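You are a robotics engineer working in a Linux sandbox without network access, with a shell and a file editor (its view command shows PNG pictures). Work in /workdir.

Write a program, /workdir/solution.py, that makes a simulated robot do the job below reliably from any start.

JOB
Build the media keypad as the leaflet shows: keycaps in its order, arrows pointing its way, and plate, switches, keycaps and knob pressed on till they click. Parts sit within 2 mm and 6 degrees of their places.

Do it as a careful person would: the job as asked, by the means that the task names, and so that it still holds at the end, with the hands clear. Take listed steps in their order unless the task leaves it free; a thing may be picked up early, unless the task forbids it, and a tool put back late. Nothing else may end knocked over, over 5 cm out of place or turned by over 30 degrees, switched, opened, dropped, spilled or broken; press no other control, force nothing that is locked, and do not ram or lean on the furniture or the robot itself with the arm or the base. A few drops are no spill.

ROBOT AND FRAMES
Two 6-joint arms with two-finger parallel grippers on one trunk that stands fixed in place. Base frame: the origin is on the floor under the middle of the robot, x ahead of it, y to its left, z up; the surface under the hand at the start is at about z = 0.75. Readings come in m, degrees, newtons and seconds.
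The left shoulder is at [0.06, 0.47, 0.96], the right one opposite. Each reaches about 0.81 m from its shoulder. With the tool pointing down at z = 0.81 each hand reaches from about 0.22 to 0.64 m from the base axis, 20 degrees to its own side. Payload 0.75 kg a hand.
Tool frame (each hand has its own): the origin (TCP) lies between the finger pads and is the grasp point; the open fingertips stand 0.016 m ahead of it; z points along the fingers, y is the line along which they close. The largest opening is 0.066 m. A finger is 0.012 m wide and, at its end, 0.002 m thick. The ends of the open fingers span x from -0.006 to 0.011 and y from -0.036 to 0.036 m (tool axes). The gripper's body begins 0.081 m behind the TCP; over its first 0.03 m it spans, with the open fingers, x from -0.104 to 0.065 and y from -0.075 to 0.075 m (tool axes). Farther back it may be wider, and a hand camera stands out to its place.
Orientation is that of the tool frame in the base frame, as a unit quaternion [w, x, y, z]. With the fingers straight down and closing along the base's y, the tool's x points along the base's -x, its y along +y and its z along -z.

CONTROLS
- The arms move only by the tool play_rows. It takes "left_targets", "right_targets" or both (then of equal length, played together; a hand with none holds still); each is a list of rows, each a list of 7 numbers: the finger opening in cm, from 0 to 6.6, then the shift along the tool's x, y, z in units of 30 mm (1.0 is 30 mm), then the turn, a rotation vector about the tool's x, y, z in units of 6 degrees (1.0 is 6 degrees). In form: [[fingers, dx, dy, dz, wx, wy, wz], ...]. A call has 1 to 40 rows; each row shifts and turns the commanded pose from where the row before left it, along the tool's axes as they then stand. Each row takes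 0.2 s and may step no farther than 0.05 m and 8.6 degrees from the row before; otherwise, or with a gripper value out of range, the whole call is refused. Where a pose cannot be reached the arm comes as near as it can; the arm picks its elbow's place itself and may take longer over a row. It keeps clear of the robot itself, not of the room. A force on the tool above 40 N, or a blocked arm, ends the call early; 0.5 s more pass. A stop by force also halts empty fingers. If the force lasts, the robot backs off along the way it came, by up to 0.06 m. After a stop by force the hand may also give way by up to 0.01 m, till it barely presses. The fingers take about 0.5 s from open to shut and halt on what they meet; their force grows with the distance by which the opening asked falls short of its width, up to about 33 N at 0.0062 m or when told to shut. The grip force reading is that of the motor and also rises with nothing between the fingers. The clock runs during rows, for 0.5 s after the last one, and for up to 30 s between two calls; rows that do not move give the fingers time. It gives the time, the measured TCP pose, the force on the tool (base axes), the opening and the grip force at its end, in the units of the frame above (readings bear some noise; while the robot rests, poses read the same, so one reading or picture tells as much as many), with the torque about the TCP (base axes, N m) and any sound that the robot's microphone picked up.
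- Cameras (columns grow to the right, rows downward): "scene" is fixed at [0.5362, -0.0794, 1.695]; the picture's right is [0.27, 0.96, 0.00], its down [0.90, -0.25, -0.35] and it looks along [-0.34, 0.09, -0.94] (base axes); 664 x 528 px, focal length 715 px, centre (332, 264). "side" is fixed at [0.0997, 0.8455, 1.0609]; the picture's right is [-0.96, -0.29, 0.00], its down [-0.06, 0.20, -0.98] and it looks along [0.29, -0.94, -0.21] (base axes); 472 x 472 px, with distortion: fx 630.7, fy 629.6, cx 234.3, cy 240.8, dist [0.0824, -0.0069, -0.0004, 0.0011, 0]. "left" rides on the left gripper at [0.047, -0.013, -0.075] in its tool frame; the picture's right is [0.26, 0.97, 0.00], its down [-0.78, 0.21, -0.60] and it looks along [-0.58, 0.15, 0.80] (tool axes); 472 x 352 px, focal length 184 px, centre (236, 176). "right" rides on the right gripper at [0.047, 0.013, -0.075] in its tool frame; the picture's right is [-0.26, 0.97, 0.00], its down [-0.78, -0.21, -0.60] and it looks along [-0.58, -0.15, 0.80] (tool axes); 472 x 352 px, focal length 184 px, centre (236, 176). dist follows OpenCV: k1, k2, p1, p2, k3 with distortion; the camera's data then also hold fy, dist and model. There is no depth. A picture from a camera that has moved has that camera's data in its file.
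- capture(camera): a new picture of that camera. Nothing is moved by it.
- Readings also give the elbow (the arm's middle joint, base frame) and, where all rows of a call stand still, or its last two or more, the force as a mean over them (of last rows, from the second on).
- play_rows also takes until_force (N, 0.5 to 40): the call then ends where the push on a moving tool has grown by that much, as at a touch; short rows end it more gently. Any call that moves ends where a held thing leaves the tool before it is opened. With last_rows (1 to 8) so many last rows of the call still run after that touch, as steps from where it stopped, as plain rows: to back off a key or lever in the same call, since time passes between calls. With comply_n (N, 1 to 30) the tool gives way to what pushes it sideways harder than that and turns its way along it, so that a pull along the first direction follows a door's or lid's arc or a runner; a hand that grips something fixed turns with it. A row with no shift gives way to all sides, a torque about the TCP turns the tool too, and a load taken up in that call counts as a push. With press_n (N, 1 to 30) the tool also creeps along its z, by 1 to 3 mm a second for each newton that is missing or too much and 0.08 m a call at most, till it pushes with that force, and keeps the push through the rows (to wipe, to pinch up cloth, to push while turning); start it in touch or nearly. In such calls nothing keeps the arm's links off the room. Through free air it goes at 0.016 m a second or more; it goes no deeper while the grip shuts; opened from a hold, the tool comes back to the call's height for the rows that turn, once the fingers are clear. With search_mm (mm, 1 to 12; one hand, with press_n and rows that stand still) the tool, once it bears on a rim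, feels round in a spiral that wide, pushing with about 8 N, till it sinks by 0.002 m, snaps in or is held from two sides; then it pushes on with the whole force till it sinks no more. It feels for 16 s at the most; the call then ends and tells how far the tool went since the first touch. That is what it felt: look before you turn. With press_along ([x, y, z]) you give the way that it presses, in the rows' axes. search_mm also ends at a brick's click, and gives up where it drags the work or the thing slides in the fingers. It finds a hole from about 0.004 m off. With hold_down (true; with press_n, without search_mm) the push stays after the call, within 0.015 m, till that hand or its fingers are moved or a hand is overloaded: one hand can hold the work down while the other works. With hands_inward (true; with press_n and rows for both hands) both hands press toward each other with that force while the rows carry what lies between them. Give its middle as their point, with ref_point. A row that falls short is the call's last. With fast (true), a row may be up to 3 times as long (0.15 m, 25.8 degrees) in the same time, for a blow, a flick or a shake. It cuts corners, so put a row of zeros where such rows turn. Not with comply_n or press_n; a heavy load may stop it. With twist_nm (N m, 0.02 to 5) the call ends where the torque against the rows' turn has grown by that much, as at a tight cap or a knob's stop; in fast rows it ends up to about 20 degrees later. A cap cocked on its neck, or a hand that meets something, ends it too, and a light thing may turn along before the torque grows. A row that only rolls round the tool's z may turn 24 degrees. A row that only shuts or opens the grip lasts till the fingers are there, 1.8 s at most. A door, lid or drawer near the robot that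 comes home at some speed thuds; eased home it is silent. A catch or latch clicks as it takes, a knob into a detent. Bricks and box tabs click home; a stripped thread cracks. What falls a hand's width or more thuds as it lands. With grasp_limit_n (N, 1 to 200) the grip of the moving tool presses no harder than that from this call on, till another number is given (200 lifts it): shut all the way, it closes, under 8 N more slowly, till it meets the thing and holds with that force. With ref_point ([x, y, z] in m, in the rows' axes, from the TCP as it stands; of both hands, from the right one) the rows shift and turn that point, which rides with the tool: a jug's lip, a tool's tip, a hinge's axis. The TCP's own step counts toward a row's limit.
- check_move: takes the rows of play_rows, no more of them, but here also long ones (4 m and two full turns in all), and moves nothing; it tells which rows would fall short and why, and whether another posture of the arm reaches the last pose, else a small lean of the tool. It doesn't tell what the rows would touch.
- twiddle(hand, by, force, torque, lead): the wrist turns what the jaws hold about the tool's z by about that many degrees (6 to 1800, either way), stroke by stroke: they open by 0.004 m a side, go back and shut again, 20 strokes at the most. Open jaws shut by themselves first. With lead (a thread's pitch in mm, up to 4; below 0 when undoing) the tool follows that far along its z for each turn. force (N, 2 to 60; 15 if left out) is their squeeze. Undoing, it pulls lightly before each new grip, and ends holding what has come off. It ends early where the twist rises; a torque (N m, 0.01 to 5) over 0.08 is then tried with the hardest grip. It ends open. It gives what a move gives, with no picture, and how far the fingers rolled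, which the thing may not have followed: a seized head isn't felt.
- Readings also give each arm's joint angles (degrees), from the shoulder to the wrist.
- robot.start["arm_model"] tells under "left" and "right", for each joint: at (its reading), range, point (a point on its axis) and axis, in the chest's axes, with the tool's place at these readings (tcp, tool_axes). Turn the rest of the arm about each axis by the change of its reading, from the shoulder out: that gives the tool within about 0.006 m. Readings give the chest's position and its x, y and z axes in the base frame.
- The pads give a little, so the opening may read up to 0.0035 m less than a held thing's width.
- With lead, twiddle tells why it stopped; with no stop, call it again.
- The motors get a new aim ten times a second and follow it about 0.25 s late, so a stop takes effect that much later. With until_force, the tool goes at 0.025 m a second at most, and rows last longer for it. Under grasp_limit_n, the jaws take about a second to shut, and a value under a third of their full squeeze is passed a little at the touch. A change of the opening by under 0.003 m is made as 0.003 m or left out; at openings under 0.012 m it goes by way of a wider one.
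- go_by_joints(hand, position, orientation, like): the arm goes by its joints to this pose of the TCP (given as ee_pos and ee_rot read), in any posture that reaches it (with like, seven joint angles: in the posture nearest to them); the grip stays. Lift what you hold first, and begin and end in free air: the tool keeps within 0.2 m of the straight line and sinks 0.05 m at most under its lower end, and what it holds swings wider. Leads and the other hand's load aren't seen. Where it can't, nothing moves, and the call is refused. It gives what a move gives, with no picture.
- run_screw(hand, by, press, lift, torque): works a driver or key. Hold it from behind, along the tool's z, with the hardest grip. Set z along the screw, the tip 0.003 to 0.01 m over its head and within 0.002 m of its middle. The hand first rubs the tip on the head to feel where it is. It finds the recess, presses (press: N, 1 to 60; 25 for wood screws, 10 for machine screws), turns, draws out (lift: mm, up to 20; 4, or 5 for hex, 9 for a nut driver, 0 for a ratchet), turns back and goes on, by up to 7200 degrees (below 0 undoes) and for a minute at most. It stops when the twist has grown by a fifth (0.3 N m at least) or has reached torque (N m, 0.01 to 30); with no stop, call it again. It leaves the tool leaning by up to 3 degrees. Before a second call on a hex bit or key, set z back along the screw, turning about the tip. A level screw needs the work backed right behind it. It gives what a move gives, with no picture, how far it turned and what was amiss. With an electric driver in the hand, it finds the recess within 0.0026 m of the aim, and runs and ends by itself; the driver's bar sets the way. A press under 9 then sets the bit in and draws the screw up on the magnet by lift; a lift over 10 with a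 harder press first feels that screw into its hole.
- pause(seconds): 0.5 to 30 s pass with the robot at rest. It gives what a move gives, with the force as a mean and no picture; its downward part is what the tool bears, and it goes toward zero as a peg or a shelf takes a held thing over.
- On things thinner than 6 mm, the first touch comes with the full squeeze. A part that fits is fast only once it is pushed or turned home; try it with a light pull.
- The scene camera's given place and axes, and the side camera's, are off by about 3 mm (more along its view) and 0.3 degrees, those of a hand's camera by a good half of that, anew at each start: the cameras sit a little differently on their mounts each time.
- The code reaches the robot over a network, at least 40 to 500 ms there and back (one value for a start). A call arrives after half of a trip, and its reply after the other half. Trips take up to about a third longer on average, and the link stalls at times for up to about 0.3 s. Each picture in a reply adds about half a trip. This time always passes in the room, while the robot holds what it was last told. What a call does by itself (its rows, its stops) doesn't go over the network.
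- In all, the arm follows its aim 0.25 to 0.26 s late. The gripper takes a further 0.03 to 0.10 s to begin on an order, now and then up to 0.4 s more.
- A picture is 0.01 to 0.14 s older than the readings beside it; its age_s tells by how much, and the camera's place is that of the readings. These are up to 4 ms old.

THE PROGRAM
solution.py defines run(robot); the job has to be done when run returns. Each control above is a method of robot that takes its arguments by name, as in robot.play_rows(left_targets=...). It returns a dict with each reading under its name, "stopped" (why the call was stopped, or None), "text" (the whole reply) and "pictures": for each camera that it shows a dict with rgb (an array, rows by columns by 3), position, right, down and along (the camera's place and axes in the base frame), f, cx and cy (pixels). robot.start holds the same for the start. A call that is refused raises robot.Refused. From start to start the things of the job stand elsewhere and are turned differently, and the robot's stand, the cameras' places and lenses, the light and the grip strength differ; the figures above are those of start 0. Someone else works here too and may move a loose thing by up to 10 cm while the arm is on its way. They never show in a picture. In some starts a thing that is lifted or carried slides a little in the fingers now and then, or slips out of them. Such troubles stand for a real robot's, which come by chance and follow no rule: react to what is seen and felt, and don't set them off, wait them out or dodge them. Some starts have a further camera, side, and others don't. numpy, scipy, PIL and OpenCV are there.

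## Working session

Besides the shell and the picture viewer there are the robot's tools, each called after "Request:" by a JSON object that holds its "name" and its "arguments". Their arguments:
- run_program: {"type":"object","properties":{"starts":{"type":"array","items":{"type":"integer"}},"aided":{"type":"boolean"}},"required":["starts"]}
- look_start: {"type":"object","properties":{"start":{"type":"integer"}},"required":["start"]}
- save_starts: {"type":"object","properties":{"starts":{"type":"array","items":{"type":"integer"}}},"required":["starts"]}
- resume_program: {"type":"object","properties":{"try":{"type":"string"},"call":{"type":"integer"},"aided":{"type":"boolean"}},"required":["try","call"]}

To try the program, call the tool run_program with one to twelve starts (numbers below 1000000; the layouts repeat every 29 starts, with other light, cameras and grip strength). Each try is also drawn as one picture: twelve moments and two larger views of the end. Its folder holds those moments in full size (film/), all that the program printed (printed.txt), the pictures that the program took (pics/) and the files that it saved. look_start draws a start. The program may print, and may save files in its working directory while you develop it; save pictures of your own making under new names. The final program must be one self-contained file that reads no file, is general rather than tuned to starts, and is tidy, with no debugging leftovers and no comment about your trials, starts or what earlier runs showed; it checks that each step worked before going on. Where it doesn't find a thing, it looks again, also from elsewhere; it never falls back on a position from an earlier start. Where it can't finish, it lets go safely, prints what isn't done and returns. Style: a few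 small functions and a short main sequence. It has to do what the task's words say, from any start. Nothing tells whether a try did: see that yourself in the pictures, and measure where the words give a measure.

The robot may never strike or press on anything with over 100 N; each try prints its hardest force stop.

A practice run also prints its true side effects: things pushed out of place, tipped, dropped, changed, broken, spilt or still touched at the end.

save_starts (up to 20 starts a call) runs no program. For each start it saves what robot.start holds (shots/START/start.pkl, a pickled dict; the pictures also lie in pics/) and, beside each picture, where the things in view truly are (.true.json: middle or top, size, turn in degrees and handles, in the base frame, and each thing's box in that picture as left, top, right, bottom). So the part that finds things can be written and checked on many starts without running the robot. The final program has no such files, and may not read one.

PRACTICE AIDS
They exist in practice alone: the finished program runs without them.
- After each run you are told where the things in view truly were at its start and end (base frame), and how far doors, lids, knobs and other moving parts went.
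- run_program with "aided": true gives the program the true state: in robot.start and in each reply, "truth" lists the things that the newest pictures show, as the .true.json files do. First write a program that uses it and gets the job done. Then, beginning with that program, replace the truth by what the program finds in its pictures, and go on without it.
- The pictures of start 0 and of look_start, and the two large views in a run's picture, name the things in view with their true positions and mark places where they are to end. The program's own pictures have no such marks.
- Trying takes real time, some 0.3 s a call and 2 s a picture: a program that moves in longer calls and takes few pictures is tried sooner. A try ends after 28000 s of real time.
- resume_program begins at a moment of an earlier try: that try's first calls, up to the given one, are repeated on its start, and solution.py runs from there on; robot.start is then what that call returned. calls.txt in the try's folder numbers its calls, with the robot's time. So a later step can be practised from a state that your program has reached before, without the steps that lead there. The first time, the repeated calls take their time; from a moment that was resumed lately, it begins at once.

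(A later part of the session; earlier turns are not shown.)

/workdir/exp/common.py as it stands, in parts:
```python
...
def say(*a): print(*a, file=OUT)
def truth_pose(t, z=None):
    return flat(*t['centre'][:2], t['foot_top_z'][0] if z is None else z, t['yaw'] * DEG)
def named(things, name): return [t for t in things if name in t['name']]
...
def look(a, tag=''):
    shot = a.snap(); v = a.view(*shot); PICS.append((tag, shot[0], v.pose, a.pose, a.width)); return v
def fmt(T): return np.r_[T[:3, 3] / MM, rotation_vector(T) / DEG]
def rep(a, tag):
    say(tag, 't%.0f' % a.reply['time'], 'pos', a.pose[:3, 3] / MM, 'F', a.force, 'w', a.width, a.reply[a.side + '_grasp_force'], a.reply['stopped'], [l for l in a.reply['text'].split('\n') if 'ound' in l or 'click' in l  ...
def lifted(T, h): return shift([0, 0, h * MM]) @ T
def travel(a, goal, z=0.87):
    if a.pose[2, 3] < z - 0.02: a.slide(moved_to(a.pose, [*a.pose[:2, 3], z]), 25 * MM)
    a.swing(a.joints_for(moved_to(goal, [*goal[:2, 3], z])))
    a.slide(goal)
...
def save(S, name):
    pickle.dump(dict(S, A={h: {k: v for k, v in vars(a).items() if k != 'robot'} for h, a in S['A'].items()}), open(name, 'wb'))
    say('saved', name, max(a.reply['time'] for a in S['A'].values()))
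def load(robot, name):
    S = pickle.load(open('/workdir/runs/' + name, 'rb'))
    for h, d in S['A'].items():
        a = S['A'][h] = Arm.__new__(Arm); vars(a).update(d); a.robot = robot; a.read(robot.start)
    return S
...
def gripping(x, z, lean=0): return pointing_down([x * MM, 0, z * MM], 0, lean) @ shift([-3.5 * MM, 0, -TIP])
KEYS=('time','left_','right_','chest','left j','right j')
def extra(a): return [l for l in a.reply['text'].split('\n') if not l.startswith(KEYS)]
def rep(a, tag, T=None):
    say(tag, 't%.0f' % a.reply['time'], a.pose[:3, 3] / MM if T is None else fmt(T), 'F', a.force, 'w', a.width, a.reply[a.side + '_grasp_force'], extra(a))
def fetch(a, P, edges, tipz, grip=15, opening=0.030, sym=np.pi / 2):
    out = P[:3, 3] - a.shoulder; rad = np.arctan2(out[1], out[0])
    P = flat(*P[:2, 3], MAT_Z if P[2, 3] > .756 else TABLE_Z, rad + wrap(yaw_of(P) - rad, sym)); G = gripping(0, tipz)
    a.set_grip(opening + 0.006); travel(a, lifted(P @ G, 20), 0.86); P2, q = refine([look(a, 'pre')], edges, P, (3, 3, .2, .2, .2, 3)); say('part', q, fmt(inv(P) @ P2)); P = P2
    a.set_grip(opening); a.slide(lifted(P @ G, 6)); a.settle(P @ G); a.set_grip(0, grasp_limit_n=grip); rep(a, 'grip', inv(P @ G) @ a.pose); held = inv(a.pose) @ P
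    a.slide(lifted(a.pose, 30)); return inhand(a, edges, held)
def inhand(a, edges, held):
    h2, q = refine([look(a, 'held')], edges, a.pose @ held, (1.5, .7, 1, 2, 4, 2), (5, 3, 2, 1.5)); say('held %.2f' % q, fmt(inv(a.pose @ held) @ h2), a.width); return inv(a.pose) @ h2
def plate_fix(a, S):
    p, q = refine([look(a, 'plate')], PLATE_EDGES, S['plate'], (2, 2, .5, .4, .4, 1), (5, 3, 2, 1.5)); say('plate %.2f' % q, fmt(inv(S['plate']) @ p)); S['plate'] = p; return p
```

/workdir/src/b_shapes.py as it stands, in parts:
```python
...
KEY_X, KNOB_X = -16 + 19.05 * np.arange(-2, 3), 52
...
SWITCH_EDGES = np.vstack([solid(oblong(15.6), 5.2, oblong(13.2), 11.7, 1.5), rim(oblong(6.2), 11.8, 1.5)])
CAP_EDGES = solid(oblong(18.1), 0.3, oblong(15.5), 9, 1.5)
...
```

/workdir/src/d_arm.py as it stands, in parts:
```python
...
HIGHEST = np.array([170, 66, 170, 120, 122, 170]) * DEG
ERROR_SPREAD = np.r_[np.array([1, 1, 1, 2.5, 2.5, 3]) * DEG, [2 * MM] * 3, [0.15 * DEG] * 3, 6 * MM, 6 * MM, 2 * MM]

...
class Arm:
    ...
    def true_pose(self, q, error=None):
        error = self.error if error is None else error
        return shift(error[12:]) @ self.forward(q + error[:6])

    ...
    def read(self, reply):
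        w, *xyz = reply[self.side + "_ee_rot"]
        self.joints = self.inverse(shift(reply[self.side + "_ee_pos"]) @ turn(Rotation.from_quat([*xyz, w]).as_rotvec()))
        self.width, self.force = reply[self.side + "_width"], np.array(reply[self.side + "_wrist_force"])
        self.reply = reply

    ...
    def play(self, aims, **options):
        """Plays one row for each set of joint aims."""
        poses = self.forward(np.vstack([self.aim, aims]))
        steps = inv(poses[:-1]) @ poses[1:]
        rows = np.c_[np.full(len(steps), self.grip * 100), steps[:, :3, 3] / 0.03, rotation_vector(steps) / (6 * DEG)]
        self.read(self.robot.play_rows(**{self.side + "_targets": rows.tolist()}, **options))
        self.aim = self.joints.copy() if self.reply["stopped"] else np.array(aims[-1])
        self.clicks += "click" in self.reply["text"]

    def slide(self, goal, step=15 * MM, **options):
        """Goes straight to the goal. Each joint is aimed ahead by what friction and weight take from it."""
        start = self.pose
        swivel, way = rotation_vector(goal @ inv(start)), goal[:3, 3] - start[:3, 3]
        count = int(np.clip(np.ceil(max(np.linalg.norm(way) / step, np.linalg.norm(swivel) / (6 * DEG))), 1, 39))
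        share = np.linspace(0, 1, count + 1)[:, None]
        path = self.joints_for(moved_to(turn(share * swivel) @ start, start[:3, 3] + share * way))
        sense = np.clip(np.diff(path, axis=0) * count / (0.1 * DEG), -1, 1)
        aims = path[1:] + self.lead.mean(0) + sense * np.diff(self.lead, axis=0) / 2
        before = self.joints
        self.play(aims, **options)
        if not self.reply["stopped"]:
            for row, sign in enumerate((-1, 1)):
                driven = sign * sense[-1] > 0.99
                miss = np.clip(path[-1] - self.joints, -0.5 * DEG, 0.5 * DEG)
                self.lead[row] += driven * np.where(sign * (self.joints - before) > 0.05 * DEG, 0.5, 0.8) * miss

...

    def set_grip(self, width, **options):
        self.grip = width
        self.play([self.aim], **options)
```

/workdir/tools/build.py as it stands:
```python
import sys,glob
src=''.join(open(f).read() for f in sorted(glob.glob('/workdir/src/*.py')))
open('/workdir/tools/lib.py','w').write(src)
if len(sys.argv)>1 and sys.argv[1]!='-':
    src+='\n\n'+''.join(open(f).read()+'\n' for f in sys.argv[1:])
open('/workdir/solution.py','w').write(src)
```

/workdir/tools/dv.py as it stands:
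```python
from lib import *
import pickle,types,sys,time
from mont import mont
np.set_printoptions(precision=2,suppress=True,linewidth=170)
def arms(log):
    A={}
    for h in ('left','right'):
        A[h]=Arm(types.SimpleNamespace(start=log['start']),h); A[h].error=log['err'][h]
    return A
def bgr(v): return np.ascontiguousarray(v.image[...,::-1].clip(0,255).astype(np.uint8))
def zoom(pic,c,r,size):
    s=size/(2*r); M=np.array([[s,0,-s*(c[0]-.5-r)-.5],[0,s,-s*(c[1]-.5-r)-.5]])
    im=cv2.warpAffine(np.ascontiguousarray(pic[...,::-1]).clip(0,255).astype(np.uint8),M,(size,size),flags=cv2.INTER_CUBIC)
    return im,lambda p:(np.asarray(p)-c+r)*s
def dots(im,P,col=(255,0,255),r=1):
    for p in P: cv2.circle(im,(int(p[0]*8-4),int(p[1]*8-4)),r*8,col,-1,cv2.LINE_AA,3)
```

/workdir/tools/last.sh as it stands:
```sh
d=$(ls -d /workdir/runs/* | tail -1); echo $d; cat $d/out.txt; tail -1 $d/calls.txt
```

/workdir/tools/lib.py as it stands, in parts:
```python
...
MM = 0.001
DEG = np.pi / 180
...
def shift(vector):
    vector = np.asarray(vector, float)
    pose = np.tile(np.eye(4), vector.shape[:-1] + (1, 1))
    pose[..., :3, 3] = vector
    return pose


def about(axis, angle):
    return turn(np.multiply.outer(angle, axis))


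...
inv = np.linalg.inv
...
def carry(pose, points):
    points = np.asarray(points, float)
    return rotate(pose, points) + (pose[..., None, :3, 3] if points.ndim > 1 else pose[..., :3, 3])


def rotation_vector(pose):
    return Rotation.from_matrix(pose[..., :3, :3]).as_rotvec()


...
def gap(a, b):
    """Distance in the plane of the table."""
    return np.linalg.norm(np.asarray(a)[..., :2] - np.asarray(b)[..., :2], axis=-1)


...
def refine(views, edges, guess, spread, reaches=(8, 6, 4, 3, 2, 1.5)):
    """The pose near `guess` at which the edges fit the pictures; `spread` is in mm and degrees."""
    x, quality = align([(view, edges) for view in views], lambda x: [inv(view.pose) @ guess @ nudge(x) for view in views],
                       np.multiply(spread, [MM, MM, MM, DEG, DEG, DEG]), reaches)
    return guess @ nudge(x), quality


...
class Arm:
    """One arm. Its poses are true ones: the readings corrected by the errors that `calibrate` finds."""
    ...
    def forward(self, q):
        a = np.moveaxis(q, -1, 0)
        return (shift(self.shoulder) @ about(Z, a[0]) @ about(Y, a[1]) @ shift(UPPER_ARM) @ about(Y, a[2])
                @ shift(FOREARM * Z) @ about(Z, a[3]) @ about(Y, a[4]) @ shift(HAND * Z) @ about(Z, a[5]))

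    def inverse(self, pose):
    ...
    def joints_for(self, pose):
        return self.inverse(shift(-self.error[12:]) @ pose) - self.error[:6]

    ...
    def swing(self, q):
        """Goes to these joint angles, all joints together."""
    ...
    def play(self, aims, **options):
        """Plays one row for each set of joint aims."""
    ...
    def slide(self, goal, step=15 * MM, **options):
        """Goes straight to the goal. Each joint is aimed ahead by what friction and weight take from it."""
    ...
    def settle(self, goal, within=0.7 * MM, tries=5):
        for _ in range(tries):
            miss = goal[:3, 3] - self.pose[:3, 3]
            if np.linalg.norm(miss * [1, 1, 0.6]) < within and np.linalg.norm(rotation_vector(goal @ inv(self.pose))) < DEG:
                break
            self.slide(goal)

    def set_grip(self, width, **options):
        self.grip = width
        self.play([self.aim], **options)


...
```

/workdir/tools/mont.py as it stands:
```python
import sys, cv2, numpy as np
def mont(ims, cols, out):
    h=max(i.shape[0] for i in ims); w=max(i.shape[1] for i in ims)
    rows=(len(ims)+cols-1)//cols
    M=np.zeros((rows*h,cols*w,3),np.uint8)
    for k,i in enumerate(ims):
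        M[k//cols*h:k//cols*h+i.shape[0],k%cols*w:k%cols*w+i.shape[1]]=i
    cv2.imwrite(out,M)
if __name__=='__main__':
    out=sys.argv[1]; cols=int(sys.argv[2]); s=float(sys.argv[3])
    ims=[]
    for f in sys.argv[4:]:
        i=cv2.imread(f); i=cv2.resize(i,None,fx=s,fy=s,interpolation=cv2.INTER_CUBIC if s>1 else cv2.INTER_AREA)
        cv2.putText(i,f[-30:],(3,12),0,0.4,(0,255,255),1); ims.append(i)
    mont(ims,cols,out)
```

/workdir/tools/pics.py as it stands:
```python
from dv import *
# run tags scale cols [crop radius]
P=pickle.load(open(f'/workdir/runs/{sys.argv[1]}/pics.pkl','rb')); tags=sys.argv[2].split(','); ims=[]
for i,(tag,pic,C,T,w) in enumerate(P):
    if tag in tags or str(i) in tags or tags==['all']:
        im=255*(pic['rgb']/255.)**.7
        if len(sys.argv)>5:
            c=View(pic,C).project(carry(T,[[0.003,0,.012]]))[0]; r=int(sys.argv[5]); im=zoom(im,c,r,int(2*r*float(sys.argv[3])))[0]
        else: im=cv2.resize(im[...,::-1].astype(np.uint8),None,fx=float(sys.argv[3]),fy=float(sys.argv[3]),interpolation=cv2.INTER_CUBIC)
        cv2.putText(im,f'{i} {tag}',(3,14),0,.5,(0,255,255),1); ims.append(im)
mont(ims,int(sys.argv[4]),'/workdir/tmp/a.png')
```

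```bash
sh /workdir/tools/last.sh
```

```text
/workdir/runs/016_start11
part 0.48260743774572834 [ 0.21  0.71  0.    0.    0.   -0.24]
grip t106 [-0.54  1.12  0.39 -0.46 -0.13  0.43] F [ 3.9 -6.4  0.1] w 0.0148 16.2 ['stops so far: 1, the hardest at 41 N']
held 0.53 [-0.33  0.92  1.02 -1.18  2.15 -0.3 ] 0.0146
plate 0.73 [ 0.77  0.75 -0.3  -0.3  -0.17  0.03]
held 0.61 [ 0.21  0.19 -0.22  0.01  0.87  0.2 ] 0.0148
saved s4.pkl 110.8
(2.5, 0) t116 [-0.14 -0.37  0.35 -0.42  0.67  0.14] F [-6.7  9.2  7.7] w 0.0146 15.8 ['stops so far: 1, the hardest at 41 N']
   3.5 t117 [-0.1  -0.26  0.64 -0.24  0.52 -0.25] F [ 7.6 -4.4 -6.6] w 0.0146 16.4 ['stops so far: 1, the hardest at 41 N']
   1 t118 [-0.   -0.29  0.63 -0.25  0.52  0.15] F [0.4 3.9 0.7] w 0.0146 16.3 ['stops so far: 1, the hardest at 41 N']
held 0.60 [ 0.22  0.15  0.45 -0.09  0.2  -0.13] 0.0146
plate 0.74 [-0.01 -0.03 -0.02 -0.13  0.01  0.09]
(0, 2.5) t123 [-0.2   2.93  6.19  0.14  0.06 -0.08] F [ 4.8 -4.4 -2. ] w 0.0146 15.5 ['stops so far: 1, the hardest at 41 N']
   3.5 t124 [ 0.44  2.78  4.19  0.15 -0.1  -0.07] F [-3.2  4.1 11.4] w 0.0146 16.6 ['stops so far: 1, the hardest at 41 N']
   1 t125 [ 0.63  2.89  3.79  0.15 -0.1  -0.07] F [-4.9  2.7 14.9] w 0.0148 16.2 ['stops so far: 1, the hardest at 41 N']
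held 0.58 [-0.44 -0.15  0.74  0.63  2.08 -0.28] 0.0146
plate 0.73 [ 0.11 -0.25 -0.32 -0.27  0.   -0.12]
(1.7, 0) t129 [1.47 0.13 6.02 0.12 0.14 0.3 ] F [-5.9  4.4  0.4] w 0.0146 16.7 ['stops so far: 1, the hardest at 41 N']
   3.5 t130 [ 2.11  0.99  4.45  0.07 -0.28  0.22] F [-1.1  0.  12.8] w 0.0146 15.9 ['stops so far: 1, the hardest at 41 N']
   1 t132 [ 2.2   0.96  4.45 -0.01 -0.2   0.05] F [-3.5  4.9 14.8] w 0.0146 16.3 ['stops so far: 1, the hardest at 41 N']
held 0.56 [-0.3  -0.05  0.7   0.13 -0.1   0.12] 0.0146
plate 0.78 [ 0.08  0.12  0.33 -0.04  0.02 -0.02]
(0, 1.7) t137 [-0.98  0.49  6.15 -0.17  0.14 -0.08] F [ 0.1  0.6 -2.3] w 0.0146 15.9 ['stops so far: 1, the hardest at 41 N']
   3.5 t138 [-0.3   2.01  5.04  0.08  0.07 -0.07] F [-10.1   8.5  11.4] w 0.0146 15.8 ['stops so far: 1, the hardest at 41 N']
   1 t139 [-0.01  1.93  3.94  0.08  0.08 -0.06] F [-4.5  5.7 12.9] w 0.0146 15.9 ['stops so far: 1, the hardest at 41 N']
held 0.55 [-0.03 -0.15  0.47  1.24  1.59 -1.29] 0.0146
plate 0.74 [-0.26 -0.21 -0.51 -0.27 -0.06 -0.02]
(-1.2, 0) t145 [-0.56 -0.71  4.11 -0.18 -0.   -0.06] F [-5.   4.8  3.6] w 0.0146 16.4 ['stops so far: 1, the hardest at 41 N']
   3.5 t145 [-0.47  0.19  4.    0.08 -0.07 -0.2 ] F [ 2.6 -4.5  1.7] w 0.0146 16.1 ['stops so far: 1, the hardest at 41 N']
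   1 t146 [-0.08 -0.1   3.3   0.07 -0.07  0.05] F [-3.1  2.9 10.5] w 0.0146 16.1 ['stops so far: 1, the hardest at 41 N']
held 0.56 [-0.18  0.05  0.25  0.28  0.13 -0.12] 0.0146
plate 0.72 [ 0.14  0.28  0.16 -0.01 -0.08 -0.  ]
(0, -1.2) t150 [ 0.03 -1.26  7.2   0.27  0.22 -0.18] F [-6.6  5.1 -0.2] w 0.0146 16.3 ['stops so far: 1, the hardest at 41 N']
   3.5 t152 [-0.7  -0.69  3.76 -0.13 -0.2   0.29] F [-1.4  1.3  6.2] w 0.0146 16.0 ['stops so far: 1, the hardest at 41 N']
   1 t153 [-0.11 -0.1   3.74  0.11 -0.27  0.39] F [-5.4  6.6 10. ] w 0.0146 16.0 ['stops so far: 1, the hardest at 41 N']
held 0.57 [-0.28 -0.05  0.6   0.07 -0.1   0.25] 0.0146
plate 0.73 [-0.2  -0.02 -0.47 -0.14  0.1   0.06]
(-0.7, 0) t157 [-0.66 -0.11  5.82 -0.    0.16 -0.02] F [ 7.3 -6.2 -3.9] w 0.0146 15.2 ['stops so far: 1, the hardest at 41 N']
   3.5 t158 [-0.47 -0.32  4.32  0.03 -0.17 -0.09] F [ 0.6 -2.2 11.4] w 0.0146 16.3 ['stops so far: 1, the hardest at 41 N']
   1 t159 [-0.47 -0.22  4.42  0.03 -0.17 -0.09] F [-6.2  7.  12.5] w 0.0146 15.9 ['stops so far: 1, the hardest at 41 N']
held 0.56 [-0.12  0.04 -0.01  0.2   0.37 -0.2 ] 0.0146
plate 0.72 [ 0.41 -0.06  0.74  0.06 -0.01 -0.17]
(0, 0.7) t165 [ 0.35  1.22  6.99  0.26 -0.19 -0.05] F [ 5.  -5.2  0.5] w 0.0146 15.9 ['stops so far: 1, the hardest at 41 N']
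   3.5 t166 [ 0.55  1.24  6.62  0.   -0.12  0.09] F [-9.4  9.4 11.1] w 0.0146 16.0 ['stops so far: 1, the hardest at 41 N']
   1 t167 [ 1.08  1.43  6.5   0.19 -0.28 -0.14] F [ 0.1  0.9 16.9] w 0.0148 16.3 ['stops so far: 1, the hardest at 41 N']
held 0.55 [-0.18  0.06 -0.73 -0.36  1.81  0.56] 0.0146
plate 0.73 [-0.19  0.08 -0.29 -0.14  0.01  0.17]
(0, 0) t173 [-1.06 -1.35  5.26 -0.23  0.03  0.03] F [ 9.  -7.4 -4.4] w 0.0146 16.2 ['stops so far: 1, the hardest at 41 N']
   3.5 t174 [-0.68 -0.12  3.45  0.   -0.03  0.22] F [-10.8  12.2  12.1] w 0.0146 16.1 ['stops so far: 1, the hardest at 41 N']
   1 t175 [-0.6   0.05  3.37 -0.08  0.05  0.21] F [-13.6  14.4  17.7] w 0.0146 15.4 ['stops so far: 1, the hardest at 41 N']
deep t176 [-0.5   0.05  3.37 -0.08  0.05  0.21] F [-7.3  8.6 20.4] w 0.0146 16.1 ['stops so far: 1, the hardest at 41 N']
shut t181 [400.42 123.46 824.39] F [ 5.5 -5.9 -4.1] w 0.0 19.3 ['stops so far: 1, the hardest at 41 N']
0 t186 [ 0.43  0.63 15.65  0.32 -0.22  0.04] F [-5.3  6.2 15.3] w 0.0 19.0 ['stops so far: 1, the hardest at 41 N']
saved s5.pkl 187.6
218 187.6 s capture
```

```bash
cd /workdir; grep -E " 11[01]\.[0-9] s" runs/016_start11/calls.txt; sed -i "s/^KEYS=('time',/KEYS=('stops so','time',/" exp/common.py; cd tools; python3 pics.py 016_start11 held,after 3 6 45
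```

```text
111 110.8 s play_rows
112 110.8 s capture
113 110.9 s capture
114 111.9 s play_rows
```

View /workdir/tmp/a.png

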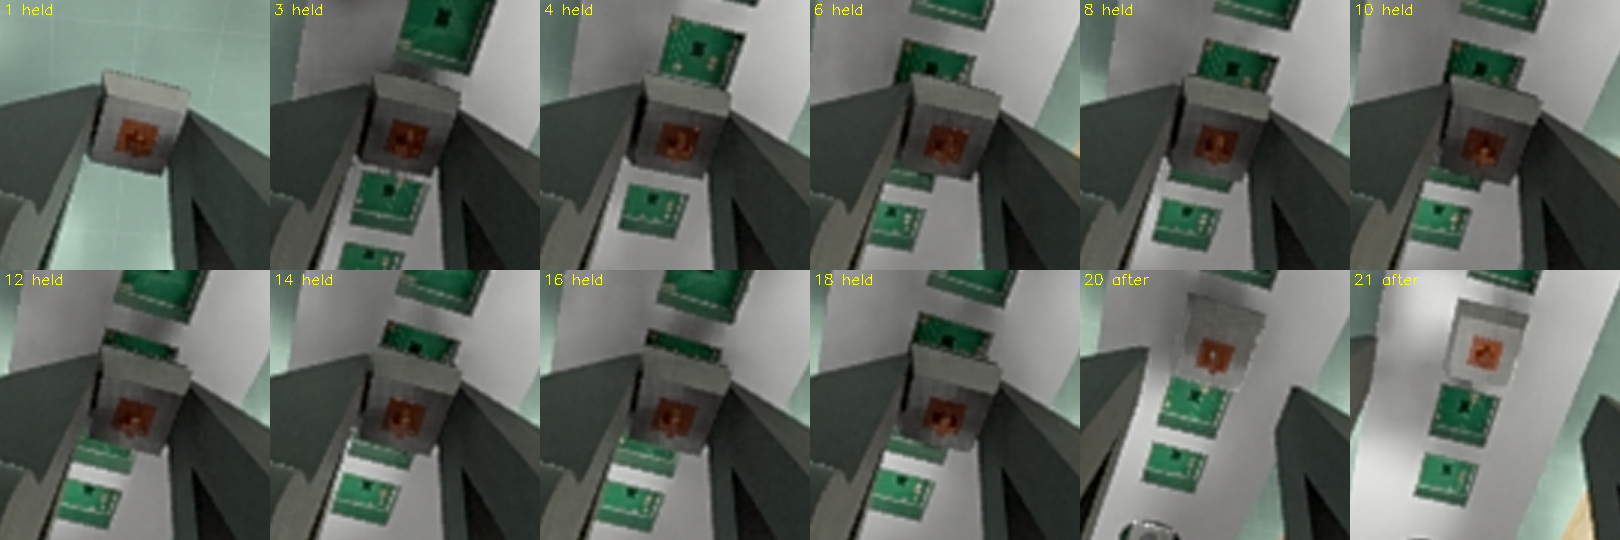

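```bash
cd /workdir; cat > exp/e5.py <<'E'
def main(robot):
    S = load(robot, '016_start11/s4.pkl'); a = S['A']['left']
    a.set_grip(0, grasp_limit_n=200); held = inv(a.pose) @ S['plate'] @ shift([KEY_X[2] * MM, 0, 15 * MM]); held = inv(gripping(0, 5.5))
    held = inhand(a, SWITCH_EDGES, held)
    seat = lambda: S['plate'] @ shift([KEY_X[2] * MM, 0, 0]); lead = a.lead.copy()
    for dx, dy in ((2, 0), (0, 2), (-2, -1), (1.5, -1.5), (0, 0)):
        goal = seat() @ shift([dx * MM, dy * MM, 0]) @ inv(held)
        a.slide(lifted(goal, 12)); a.settle(lifted(goal, 8), 0.7 * MM); rep(a, (dx, dy), inv(seat()) @ a.pose @ held)
        a.slide(lifted(goal, 5.5)); rep(a, '  near', inv(seat()) @ a.pose @ held)
        a.play([a.aim] * 3, press_n=9, search_mm=3); rep(a, '  search', inv(seat()) @ a.pose @ held); say('     ', {k: v for k, v in a.reply.items() if not k.startswith(KEYS + ('text', 'pic'))})
        before = a.joints; a.aim = a.joints + a.lead.mean(0)
        if (dx, dy) != (0, 0):
            a.swing(a.joints); rep(a, '  swing', inv(seat()) @ a.pose @ held); a.slide(lifted(a.pose, 14)); held = inhand(a, SWITCH_EDGES, held); plate_fix(a, S)
    a.set_grip(0.026); a.swing(a.joints_for(lifted(goal, 20))); look(a, 'after'); a.set_grip(0, grasp_limit_n=15); rep(a, 'shut')
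    goal = seat() @ gripping(0, 15); a.slide(lifted(goal, 8)); a.settle(lifted(goal, 4))
    for d in (2, 0, -2, -4, -6, -8, -10, -12, -14, -16):
        a.slide(lifted(goal, d), 1.5 * MM); rep(a, d, inv(seat()) @ a.pose @ inv(gripping(0, 0)))
        if extra(a): break
    a.slide(lifted(goal, 15)); a.set_grip(0.04); look(a, 'after'); save(S, 's5.pkl')
E
python3 tools/build.py exp/common.py exp/e5.py
```

```text
(no output)
```

Request:
{"name": "resume_program", "arguments": {"try": "016_start11", "call": 113}}

```text
start 11: the program ran to its end; ended at 241 s after 67 calls; force stops 0; side effects: none; picture: runs/017_start11/film.png
truly, at the start (base frame, m): keypad case middle [0.395, 0.11, 0.774], turned -90.0 degrees; keypad circuit board middle [0.385, 0.305, 0.779], turned -90.0 degrees; switch plate middle [0.295, 0.305, 0.771], turned -90.0 degrees; key switch middle [0.381, 0.001, 0.768], turned 171.0 degrees; key switch middle [0.345, -0.117, 0.768], turned -145.0 degrees; key switch middle [0.376, -0.158, 0.768], turned 86.0 degrees; key switch middle [0.237, -0.083, 0.768], turned 12.0 degrees; key switch middle [0.28, -0.198, 0.758], turned 12.0 degrees; keycap middle [0.307, 0.051, 0.765], turned -9.0 degrees; keycap middle [0.443, 0.02, 0.765], turned 129.0 degrees; keycap middle [0.461, 0.087, 0.754], turned -179.0 degrees; keycap middle [0.243, 0.072, 0.765], turned -136.0 degrees; keycap middle [0.328, -0.174, 0.765], turned 126.0 degrees; knurled knob middle [0.433, -0.101, 0.769], turned -124.0 degrees; project board middle [0.34, 0.11, 0.759], turned -90.0 degrees; leaflet middle [0.568, 0.11, 0.883], turned -90.0 degrees
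truly, at the end (base frame, m): keypad case middle [0.396, 0.109, 0.774], turned -90.0 degrees; keypad circuit board middle [0.396, 0.109, 0.79], turned -90.0 degrees; switch plate middle [0.396, 0.109, 0.784], turned -90.0 degrees; key switch middle [0.396, 0.125, 0.789], turned -180.0 degrees; key switch middle [0.345, -0.118, 0.768], turned -145.0 degrees; key switch middle [0.376, -0.159, 0.768], turned 86.0 degrees; key switch middle [0.237, -0.084, 0.768], turned 12.0 degrees; key switch middle [0.28, -0.198, 0.758], turned 12.0 degrees; keycap middle [0.308, 0.05, 0.765], turned -9.0 degrees; keycap middle [0.444, 0.019, 0.765], turned 129.0 degrees; keycap middle [0.461, 0.087, 0.754], turned -179.0 degrees; keycap middle [0.244, 0.071, 0.765], turned -136.0 degrees; keycap middle [0.328, -0.175, 0.765], turned 126.0 degrees; knurled knob middle [0.433, -0.102, 0.769], turned -124.0 degrees; project board middle [0.341, 0.109, 0.759], turned -90.0 degrees; leaflet middle [0.568, 0.11, 0.883], turned -90.0 degrees
```

```bash
sh /workdir/tools/last.sh
```

```text
/workdir/runs/017_start11
held 0.61 [-0.41  0.15  0.02 -0.27  2.61  0.66] 0.0144
(2, 0) t116 [ 1.74 -3.19  3.73 -0.77  0.61 -0.23] F [-8.2  8.4  9.4] w 0.0144 33.0 []
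  near t117 [ 2.99  1.06  3.96  0.23 -0.33  0.22] F [ 8.2 -9.6 -4. ] w 0.0144 33.4 []
  search t135 [ 6.51  6.02  3.94  2.06 -2.03  0.96] F [ 4.2 -3.9  9.3] w 0.0144 32.8 ['the left tool went since the first touch: [0.0003, -0.0001, 0.0]']
      {'stopped': None, 'the left tool went since the first touch': [0.0003, -0.0001, 0.0]}
  swing t136 [ 6.51  6.02  3.94  2.06 -2.03  0.88] F [-3.1  4.4  2. ] w 0.0144 32.9 []
held 0.63 [-0.51 -0.07  0.89  0.5   1.91 -0.09] 0.0144
plate 0.73 [-0.22 -0.19 -0.53 -0.32  0.02 -0.08]
(0, 2) t139 [ 0.39  1.65  7.99  0.06  0.11 -0.07] F [ 4.4 -5.5 -4.8] w 0.0144 32.7 []
  near t140 [ 0.5   1.74  5.12 -0.16 -0.15 -0.15] F [-4.1  3.  10.4] w 0.0144 33.0 []
  search t157 [ 0.57  2.18  5.01 -0.02 -0.14  0.18] F [ 3.6 -3.4 11.9] w 0.0144 32.9 ['the left tool went since the first touch: [0.0002, 0.0, -0.0001]']
      {'stopped': None, 'the left tool went since the first touch': [0.0002, 0.0, -0.0001]}
  swing t157 [ 0.53  2.1   5.1   0.06 -0.05  0.19] F [ 0.9 -0.3  2.3] w 0.0144 32.9 []
held 0.56 [-0.12 -0.14  0.54  0.34  0.05 -0.01] 0.0144
plate 0.76 [-0.08  0.13 -0.24 -0.29  0.01  0.03]
(-2, -1) t160 [-1.87 -1.44  8.29  0.14 -0.11 -0.05] F [ 1.9 -2.6 -4.9] w 0.0144 32.7 []
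  near t160 [-1.09 -0.33  5.    0.22 -0.18  0.05] F [-1.4  0.   3.2] w 0.0144 33.2 []
  search t178 [ 0.09  0.33  2.01  0.22 -0.18  0.22] F [-0.1  0.   9.7] w 0.0144 33.1 ['the left tool went since the first touch: [0.0002, -0.0002, -0.0001]']
      {'stopped': None, 'the left tool went since the first touch': [0.0002, -0.0002, -0.0001]}
  swing t179 [-0.23 -0.02  2.31  0.13 -0.1   0.21] F [-4.4  5.7 -0.6] w 0.0144 32.8 []
held 0.59 [-0.16  0.01  0.27  0.19  0.13 -0.3 ] 0.0144
plate 0.74 [ 0.25  0.28  0.43 -0.14 -0.03 -0.06]
(1.5, -1.5) t184 [ 2.21 -1.24  8.17  0.13 -0.13  0.01] F [-1.7  1.8  2.7] w 0.0144 33.3 []
  near t185 [ 1.45 -1.56  5.68 -0.04  0.03  0.01] F [-2.4  1.4  6.8] w 0.0144 33.5 []
  search t202 [ 1.56 -1.    5.24  0.49 -0.43 -0.28] F [-2.   5.  10.8] w 0.0144 32.9 ['the left tool went since the first touch: [0.0003, 0.0001, -0.0004]']
      {'stopped': None, 'the left tool went since the first touch': [0.0003, 0.0001, -0.0004]}
  swing t203 [ 1.86 -1.    5.34  0.49 -0.43 -0.28] F [ 2.3 -2.6 -1.2] w 0.0144 33.1 []
held 0.63 [ 0.06  0.03 -0.11  0.07  0.22  0.08] 0.0144
plate 0.73 [ 0.17  0.2   0.14 -0.07 -0.1   0.05]
(0, 0) t208 [-0.24 -0.41  7.1  -0.05  0.18  0.1 ] F [-7.5  6.7  2.1] w 0.0144 33.1 []
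  near t209 [-0.52 -0.78  4.61 -0.13  0.1   0.19] F [ 1.  -0.9  3.5] w 0.0144 33.1 []
  search t226 [-0.32 -0.04  1.88  0.28 -0.12  0.39] F [ 4.6 -1.7 11.1] w 0.0144 33.0 ['the left tool went since the first touch: [0.0003, -0.0001, -0.0001]']
      {'stopped': None, 'the left tool went since the first touch': [0.0003, -0.0001, -0.0001]}
shut t230 [395.94 125.45 817.41] F [-1.4  1.7 -5.2] w 0.0 9.9 []
2 t235 [-0.15  0.67 16.6   0.11  0.1  -0.09] F [-0.9  1.3  3.4] w 0.0 9.8 []
0 t236 [ 0.17  0.83 16.39  0.28 -0.05 -0.01] F [ 2.8 -2.4  5.5] w 0.0 9.7 []
-2 t237 [ 0.27  0.93 16.29  0.28 -0.05 -0.01] F [0.6 0.  7.5] w 0.0 9.8 []
-4 t239 [-0.07  0.72 15.4   0.12 -0.22  0.08] F [-2.6  2.6 12.6] w 0.0 9.6 ['heard: snap']
saved s5.pkl 240.5
180 240.6 s capture
```

```bash
cd /workdir; python3 - <<'E'
s=open('src/d_arm.py').read()
s=s.replace("def slide(self, goal, step=15 * MM, **options):","def slide(self, goal, step=15 * MM, touching=False, **options):")
s=s.replace('''        if not self.reply["stopped"]:
            for row''','''        if not (touching or self.reply["stopped"]):
            for row''')
s=s.replace('''        self.clicks += "click" in self.reply["text"]''','''        self.clicks += any(sound in self.reply["text"] for sound in ("snap", "click"))''')
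open('src/d_arm.py','w').write(s)
E
cat >> exp/common.py <<'E'
def resetlead(a): a.lead = np.array([[-0.35, -1.8, -1.0, -0.1, -0.15, -0.25], [0.4, -0.4, 0, 0.1, 0.1, 0.2]]) * DEG
def presstest(a, seat, top):
    a.set_grip(0, grasp_limit_n=15); goal = seat @ gripping(0, top); a.slide(lifted(goal, 8)); a.settle(lifted(goal, 5))
    for d in (2, 0, -2, -4, -6, -8, -10, -12, -14):
        a.slide(lifted(goal, d), 1.5 * MM, True); rep(a, d, inv(seat) @ a.pose @ inv(gripping(0, 0)))
        if extra(a): break
    a.slide(lifted(goal, 15), touching=True); a.set_grip(0.04); look(a, 'after')
E
cat > exp/e6.py <<'E'
def trial(a, S, t, edges, x, hover, low, offsets, top, opening):
    held = fetch(a, S['fix'] @ truth_pose(t), edges, 2.0 if edges is CAP_EDGES else 6, 200, opening)
    seat = lambda: S['plate'] @ shift([x * MM, 0, 0])
    travel(a, lifted(seat() @ inv(held), hover + 10), 0.85); plate_fix(a, S)
    for dx, dy in offsets:
        goal = seat() @ shift([dx * MM, dy * MM, 0]) @ inv(held)
        a.settle(lifted(goal, hover), 0.6 * MM); rep(a, (dx, dy), inv(seat()) @ a.pose @ held)
        for d in (low + 3, low):
            a.slide(lifted(goal, d), 1.5 * MM, True); rep(a, '   %s' % d, inv(seat()) @ a.pose @ held)
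        look(a, 'down')
        if 'snap' in a.reply['text']: break
        if (dx, dy) != (0, 0): a.slide(lifted(goal, hover + 4), touching=True); held = inhand(a, edges, held)
    a.set_grip(opening); a.slide(lifted(goal, hover + 15), touching=True); look(a, 'after'); presstest(a, seat(), top)
def main(robot):
    S = load(robot, '017_start11/s5.pkl'); a = S['A']['left']; resetlead(a)
    t = [t for t in named(S['things'], 'keycap') if abs(t['centre'][1] - 0.072) < .002][0]
    trial(a, S, t, CAP_EDGES, KEY_X[2], 18, 9.5, ((3, 0), (0, 2), (-1.5, 0), (0, -1), (0, 0)), 19, 0.032); save(S, 's6.pkl')
    t = [t for t in named(S['things'], 'keycap') if abs(t['centre'][1] - 0.051) < .002][0]
    say(a.lead / DEG)
E
python3 tools/build.py exp/common.py exp/e6.py
```

```text
(no output)
```

Request:
{"name": "resume_program", "arguments": {"try": "017_start11", "call": 180}}

```text
start 11: the program ran to its end; ended at 305 s after 72 calls; force stops 0; side effects: none; picture: runs/018_start11/film.png
truly, at the start (base frame, m): keypad case middle [0.395, 0.11, 0.774], turned -90.0 degrees; keypad circuit board middle [0.385, 0.305, 0.779], turned -90.0 degrees; switch plate middle [0.295, 0.305, 0.771], turned -90.0 degrees; key switch middle [0.381, 0.001, 0.768], turned 171.0 degrees; key switch middle [0.345, -0.117, 0.768], turned -145.0 degrees; key switch middle [0.376, -0.158, 0.768], turned 86.0 degrees; key switch middle [0.237, -0.083, 0.768], turned 12.0 degrees; key switch middle [0.28, -0.198, 0.758], turned 12.0 degrees; keycap middle [0.307, 0.051, 0.765], turned -9.0 degrees; keycap middle [0.443, 0.02, 0.765], turned 129.0 degrees; keycap middle [0.461, 0.087, 0.754], turned -179.0 degrees; keycap middle [0.243, 0.072, 0.765], turned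 -136.0 degrees; keycap middle [0.328, -0.174, 0.765], turned 126.0 degrees; knurled knob middle [0.433, -0.101, 0.769], turned -124.0 degrees; project board middle [0.34, 0.11, 0.759], turned -90.0 degrees; leaflet middle [0.568, 0.11, 0.883], turned -90.0 degrees
truly, at the end (base frame, m): keypad case middle [0.396, 0.109, 0.774], turned -90.0 degrees; keypad circuit board middle [0.396, 0.109, 0.79], turned -90.0 degrees; switch plate middle [0.396, 0.109, 0.784], turned -90.0 degrees; key switch middle [0.396, 0.125, 0.789], turned -180.0 degrees; key switch middle [0.346, -0.118, 0.768], turned -145.0 degrees; key switch middle [0.377, -0.159, 0.768], turned 86.0 degrees; key switch middle [0.238, -0.084, 0.768], turned 12.0 degrees; key switch middle [0.28, -0.198, 0.758], turned 12.0 degrees; keycap middle [0.308, 0.05, 0.765], turned -9.0 degrees; keycap middle [0.444, 0.019, 0.765], turned 129.0 degrees; keycap middle [0.461, 0.087, 0.754], turned -179.0 degrees; keycap middle [0.396, 0.124, 0.797], turned 179.0 degrees; keycap middle [0.329, -0.175, 0.765], turned 126.0 degrees; knurled knob middle [0.434, -0.102, 0.769], turned -124.0 degrees; project board middle [0.341, 0.109, 0.759], turned -90.0 degrees; leaflet middle [0.568, 0.11, 0.883], turned -90.0 degrees
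```

```bash
sh /workdir/tools/last.sh
```

```text
/workdir/runs/018_start11
part 0.3587418145554275 [ 0.73  0.14  0.04 -0.02 -0.    0.19]
grip t250 [ 0.2   0.09  0.61 -0.05  0.13 -0.27] F [0.1 1.9 0.1] w 0.0169 33.4 []
held 0.48 [ 0.28  0.23  0.18 -0.25  2.47  0.22] 0.0169
plate 0.66 [ 0.36 -0.13  0.2  -0.04  0.02  0.07]
(3, 0) t259 [ 3.32 -0.71 18.36 -0.12 -0.09  0.12] F [-5.1  6.6  1.5] w 0.0169 32.2 []
   12.5 t260 [ 2.19 -0.06 15.28 -0.12  0.24 -0.03] F [ 3.  -3.2 10.7] w 0.0169 33.3 []
   9.5 t261 [ 2.4   0.15 15.28 -0.12  0.24 -0.19] F [ 0.5  0.2 13.6] w 0.0169 33.6 []
held 0.41 [-0.72  0.04 -0.5  -0.09 -0.37  0.1 ] 0.0169
(0, 2) t263 [-0.02  1.22 17.79 -0.07  0.19 -0.01] F [-7.1  5.9  2.3] w 0.0169 32.1 []
   12.5 t264 [-0.28  1.58 14.11 -0.21  0.02 -0.08] F [ 0.3 -1.4  7.9] w 0.0169 32.2 []
   9.5 t266 [-0.28  1.48 13.91 -0.22  0.02  0.08] F [-3.7  4.6  9.9] w 0.0169 33.3 []
held 0.39 [ 0.15  0.17 -0.27 -0.48 -0.32  0.28] 0.0169
(-1.5, 0) t269 [-2.01 -0.12 17.74  0.1   0.07  0.06] F [-3.6  4.8 -2.7] w 0.0169 33.4 []
   12.5 t270 [-1.17  0.1  13.25  0.04 -0.17  0.08] F [-1.2  0.7  5.6] w 0.0169 33.4 []
   9.5 t271 [-0.69  0.06 11.25  0.05 -0.16 -0.08] F [-4.1  3.7  5.3] w 0.0169 32.6 []
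held 0.38 [ 0.26 -0.02 -0.33  0.33 -0.84  0.54] 0.0169
(0, -1) t275 [ 0.33 -0.89 17.71  0.08  0.04  0.01] F [ 7.2 -8.5 -5.1] w 0.0169 33.0 []
   12.5 t276 [ 0.35 -1.54 13.6   0.18 -0.19  0.04] F [ 1.4 -1.7  4.6] w 0.0169 32.7 []
   9.5 t277 [ 0.06 -0.11 10.54  0.09  0.05  0.04] F [-5.3  6.1  3.5] w 0.0169 33.1 []
held 0.30 [-0.29 -0.02  0.73  0.03 -0.69  0.23] 0.0169
(0, 0) t280 [-0.63 -0.6  17.99 -0.25  0.3   0.31] F [10.1 -7.7 -4.2] w 0.0169 32.7 []
   12.5 t282 [-1.26 -1.49 14.78 -0.24  0.31 -0.07] F [-1.2  2.4  9.9] w 0.0169 33.3 []
   9.5 t283 [-1.15 -1.36 14.67 -0.16  0.23  0.01] F [-6.9  7.4 14.1] w 0.0169 32.9 []
2 t290 [-0.08  0.62 20.09  0.14  0.08 -0.18] F [-3.1  4.6  2.4] w 0.0 25.5 []
0 t291 [-0.17 -0.02 19.4  -0.02  0.07 -0.01] F [ 2.9 -2.4  6.1] w 0.0 25.5 []
-2 t292 [-0.12  0.19 19.3  -0.02 -0.09  0.15] F [ 4.5 -3.4 10.1] w 0.0 25.4 []
-4 t293 [-0.09  0.44 19.29  0.14  0.08 -0.17] F [ 2.6 -1.2 12.1] w 0.0 26.0 []
-6 t295 [-0.12  0.41 19.31 -0.01 -0.09 -0.17] F [-0.7 -0.4 12.8] w 0.0 25.8 []
-8 t297 [-0.15  0.82 19.17  0.4  -0.15 -0.  ] F [ 2.  -0.8 15.1] w 0.0 25.7 []
-10 t299 [-0.15  0.94 19.17  0.4  -0.15 -0.33] F [-5.2  6.2 16.4] w 0.0 26.1 []
-12 t301 [-0.02  1.17 19.16  0.56 -0.3   0.16] F [-8.5  9.8 19. ] w 0.0 25.9 []
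-14 t304 [ 0.46  1.26 19.3   0.15 -0.08 -0.17] F [-15.5  17.8  22.3] w 0.0 26.0 []
saved s6.pkl 305.2
[[-0.39 -2.27 -0.73 -0.16 -0.29 -0.2 ]
 [ 0.45 -0.64  0.42  0.1   0.07  0.46]]
252 305.3 s capture
```

```bash
cd /workdir/tools; python3 build.py; python3 - <<'E'
from dv import *
for s in (0,11,12):
    start,log,scene=pickle.load(open(f'/workdir/runs/005_start{s}/log.pkl','rb'))
    for h in('left','right'):
        a=Arm(types.SimpleNamespace(start=start),h); D=[];T=[]
        for e in log:
            if e['h']!=h: continue
            a.read(e['r']); q=a.joints; P=a.forward(q); Pn=a.forward(q+np.eye(6)*1e-5)
            J=np.c_[(Pn[:,:3,3]-P[:3,3]),rotation_vector(Pn@inv(P))]/1e-5
            T.append(J@np.r_[a.force,e['r'][h+'_wrist_torque']]); D.append(a.inverse(e['cmd'])-q)
        D=np.array(D);T=np.array(T); out=[]
        for j in range(6):
            k,b=np.polyfit(D[:,j],T[:,j],1); out.append('%.0f(r%.2f sd%.2f)'%(-k,np.corrcoef(D[:,j],T[:,j])[0,1],T[:,j].std()))
        print(s,h,*out)
E
```

```text
0 left 29(r-0.37 sd0.40) 6(r-0.08 sd0.78) 242(r-0.86 sd2.68) 4(r-0.12 sd0.22) -129(r0.37 sd1.68) 8(r-0.67 sd0.10)
0 right 33(r-0.30 sd0.42) -9(r0.11 sd0.91) 257(r-0.88 sd3.04) 2(r-0.10 sd0.21) -137(r0.35 sd1.96) 8(r-0.62 sd0.11)
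11 left 33(r-0.47 sd0.38) 13(r-0.18 sd0.67) 244(r-0.86 sd2.39) 7(r-0.29 sd0.21) -85(r0.27 sd1.48) 4(r-0.50 sd0.08)
11 right 21(r-0.22 sd0.51) -30(r0.32 sd1.07) 248(r-0.73 sd3.44) 4(r-0.10 sd0.24) -3(r0.01 sd2.41) 10(r-0.77 sd0.12)
12 left 51(r-0.52 sd0.43) 13(r-0.15 sd0.84) 247(r-0.84 sd2.54) 5(r-0.15 sd0.22) -106(r0.30 sd1.61) 11(r-0.77 sd0.12)
12 right 3(r-0.02 sd0.60) -33(r0.37 sd1.10) 267(r-0.81 sd3.42) 11(r-0.22 sd0.21) -133(r0.31 sd2.49) 13(r-0.82 sd0.11)
```

```bash
cd /workdir; python3 - <<'E'
s=open('src/d_arm.py').read()
s=s.replace("ERROR_SPREAD =","STIFFNESS = np.array([43, 265, 227, 10.4, 37.1, 10.4])\nFINGERTIP = np.array([3.5, 0, 16]) * MM\nERROR_SPREAD =",1)
s=s.replace('''    def set_grip(''','''    def push(self, rest, force, rows=4):
        """Aims the soft joints past `rest` so that the fingertips press straight down with this force."""
        tips = carry(self.true_pose(rest + np.vstack([np.zeros(6), np.eye(6) * 1e-4])), FINGERTIP)
        aim = rest + self.lead.mean(0) - force * (tips[1:, 2] - tips[0, 2]) / 1e-4 / STIFFNESS
        self.play(np.linspace(self.aim, aim, rows + 1)[1:])

    def set_grip(''')
open('src/d_arm.py','w').write(s)
s=open('exp/common.py').read()
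s=s[:s.index('def presstest')]+'''def presstest(a, seat, top, forces=(6, 12, 18, 24, 30, 35, 39, 43), width=0):
    a.set_grip(width, grasp_limit_n=15); goal = seat @ gripping(0, top); a.slide(lifted(goal, 8)); a.settle(lifted(goal, 5))
    a.slide(goal, 2 * MM, True); rest = a.joints; rep(a, 'touch', inv(seat) @ a.pose @ inv(gripping(0, 0)))
    for f in forces:
        a.push(rest, f, 3); rep(a, f, inv(seat) @ a.pose @ inv(gripping(0, 0)))
        if extra(a): break
    a.push(rest, 0); rep(a, 'off', inv(seat) @ a.pose @ inv(gripping(0, 0))); a.slide(lifted(goal, 15), touching=True); a.set_grip(0.04); look(a, 'after')
'''
open('exp/common.py','w').write(s)
s=open('exp/e6.py').read()
s=s[:s.index('def main')]+'''def main(robot):
    S = load(robot, '018_start11/s6.pkl'); a = S['A']['left']; resetlead(a); say('clicks', a.clicks)
    presstest(a, S['plate'] @ shift([KEY_X[2] * MM, 0, 0]), 19.5)
    t = named(S['things'], 'knob')[0]; P = S['fix'] @ truth_pose(t); say(gap(P[:3, 3], a.shoulder))
    save(S, 's7.pkl')
'''
open('exp/e7.py','w').write(s)
E
python3 tools/build.py exp/common.py exp/e7.py
```

```text
(no output)
```

Request:
{"name": "resume_program", "arguments": {"try": "018_start11", "call": 252}}

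```text
start 11: the program ran to its end; ended at 324 s after 16 calls; force stops 1, the hardest at 41 N; side effects: none; picture: runs/019_start11/film.png
truly, at the start (base frame, m): keypad case middle [0.395, 0.11, 0.774], turned -90.0 degrees; keypad circuit board middle [0.385, 0.305, 0.779], turned -90.0 degrees; switch plate middle [0.295, 0.305, 0.771], turned -90.0 degrees; key switch middle [0.381, 0.001, 0.768], turned 171.0 degrees; key switch middle [0.345, -0.117, 0.768], turned -145.0 degrees; key switch middle [0.376, -0.158, 0.768], turned 86.0 degrees; key switch middle [0.237, -0.083, 0.768], turned 12.0 degrees; key switch middle [0.28, -0.198, 0.758], turned 12.0 degrees; keycap middle [0.307, 0.051, 0.765], turned -9.0 degrees; keycap middle [0.443, 0.02, 0.765], turned 129.0 degrees; keycap middle [0.461, 0.087, 0.754], turned -179.0 degrees; keycap middle [0.243, 0.072, 0.765], turned -136.0 degrees; keycap middle [0.328, -0.174, 0.765], turned 126.0 degrees; knurled knob middle [0.433, -0.101, 0.769], turned -124.0 degrees; project board middle [0.34, 0.11, 0.759], turned -90.0 degrees; leaflet middle [0.568, 0.11, 0.883], turned -90.0 degrees
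truly, at the end (base frame, m): keypad case middle [0.396, 0.109, 0.774], turned -90.0 degrees; keypad circuit board middle [0.396, 0.109, 0.79], turned -90.0 degrees; switch plate middle [0.396, 0.109, 0.784], turned -90.0 degrees; key switch middle [0.396, 0.125, 0.789], turned 180.0 degrees; key switch middle [0.346, -0.118, 0.768], turned -145.0 degrees; key switch middle [0.377, -0.159, 0.768], turned 86.0 degrees; key switch middle [0.238, -0.084, 0.768], turned 12.0 degrees; key switch middle [0.28, -0.198, 0.758], turned 12.0 degrees; keycap middle [0.308, 0.05, 0.765], turned -9.0 degrees; keycap middle [0.444, 0.019, 0.765], turned 129.0 degrees; keycap middle [0.461, 0.087, 0.754], turned -179.0 degrees; keycap middle [0.396, 0.125, 0.797], turned 178.0 degrees; keycap middle [0.328, -0.175, 0.765], turned 126.0 degrees; knurled knob middle [0.434, -0.102, 0.769], turned -124.0 degrees; project board middle [0.341, 0.109, 0.759], turned -90.0 degrees; leaflet middle [0.568, 0.11, 0.883], turned -90.0 degrees
```

```bash
sh /workdir/tools/last.sh
```

```text
/workdir/runs/019_start11
clicks 0
touch t311 [ 0.18  0.68 19.51 -0.02 -0.09  0.15] F [0.8 0.3 6.4] w 0.0002 0.1 []
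6 t312 [ 0.18  0.78 19.51 -0.02 -0.09  0.15] F [-4.1  3.7  4. ] w 0.0002 0.1 []
12 t314 [ 0.22  0.77 19.42 -0.09 -0.18  0.15] F [-5.   4.6 10.4] w 0.0002 0.1 []
18 t315 [ 0.22  0.97 19.32 -0.09 -0.18  0.15] F [-3.8  2.6 17.2] w 0.0002 0.0 []
24 t316 [ 0.27  0.96 19.32 -0.1  -0.01  0.14] F [-4.6  3.9 22.3] w 0.0002 0.1 []
30 t317 [ 0.28  1.09 19.32 -0.02 -0.09  0.15] F [ 2.1 -2.4 29. ] w 0.0002 0.1 []
35 t318 [ 0.28  1.1  19.22 -0.02 -0.09 -0.01] F [ 3.  -3.1 33.2] w 0.0002 0.1 []
39 t319 [ 0.28  1.1  19.22 -0.02 -0.09 -0.01] F [ 2.1 -3.7 37.1] w 0.0002 0.0 []
43 t321 [ 0.25  1.22 19.51  0.06 -0.01 -0.18] F [ 1.1 -0.6 -0.5] w 0.0002 1.0 ['stopped in row 3 (left hand): the force on the tool passed its limit at 41 N (the readings are from after the stop); the commanded pose is now the measured one']
off t322 [ 1.39  0.96 20.51 -0.02 -0.09  0.14] F [ 0.6  0.7 -5.5] w 0.0002 0.0 []
0.6821607983225053
saved s7.pkl 323.9
268 324.0 s capture
```

```bash
cd /workdir; cat > exp/e8.py <<'E'
def main(robot):
    S = load(robot, '019_start11/s7.pkl'); a = S['A']['left']; resetlead(a)
    seat = S['plate'] @ shift([KEY_X[2] * MM, 0, 0]); P = seat @ shift([0, 0, 10.5 * MM]); G = gripping(0, 2.5)
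    p, q = refine([look(a, 'on')], CAP_EDGES, P, (1, 1, 1, 2, 2, 2)); say('cap', q, fmt(inv(seat) @ p))
    a.set_grip(0.03); a.slide(lifted(P @ G, 8)); a.settle(P @ G); a.set_grip(0, grasp_limit_n=200); rep(a, 'grip', inv(P @ G) @ a.pose)
    held = inv(a.pose) @ P; rest = a.joints
    for f in (-3, -6, -10):
        a.push(rest, f); rep(a, f, inv(seat) @ a.pose @ held)
        if (a.pose @ held)[2, 3] > P[2, 3] + 4 * MM: break
    else:
        a.push(rest, 0); a.set_grip(0.03); a.slide(lifted(a.pose, 30)); return
    a.slide(lifted(P @ G, 25)); held = inhand(a, CAP_EDGES, held)
    goal = seat @ about(Z, np.pi / 2) @ inv(held)
    a.slide(lifted(goal, 30)); a.settle(lifted(goal, 17.5), 0.5 * MM)
    for d in (13, 10, 8):
        a.slide(lifted(goal, d), 1.5 * MM, True); rep(a, '   %s' % d, inv(seat) @ a.pose @ held)
    a.set_grip(0.03); a.slide(lifted(goal, 35), touching=True); look(a, 'after'); a.slide(lifted(P @ G, 30)); presstest(a, seat, 19.5, (8, 16, 24, 32, 38)); say(a.clicks)
E
python3 tools/build.py exp/common.py exp/e8.py
```

```text
(no output)
```

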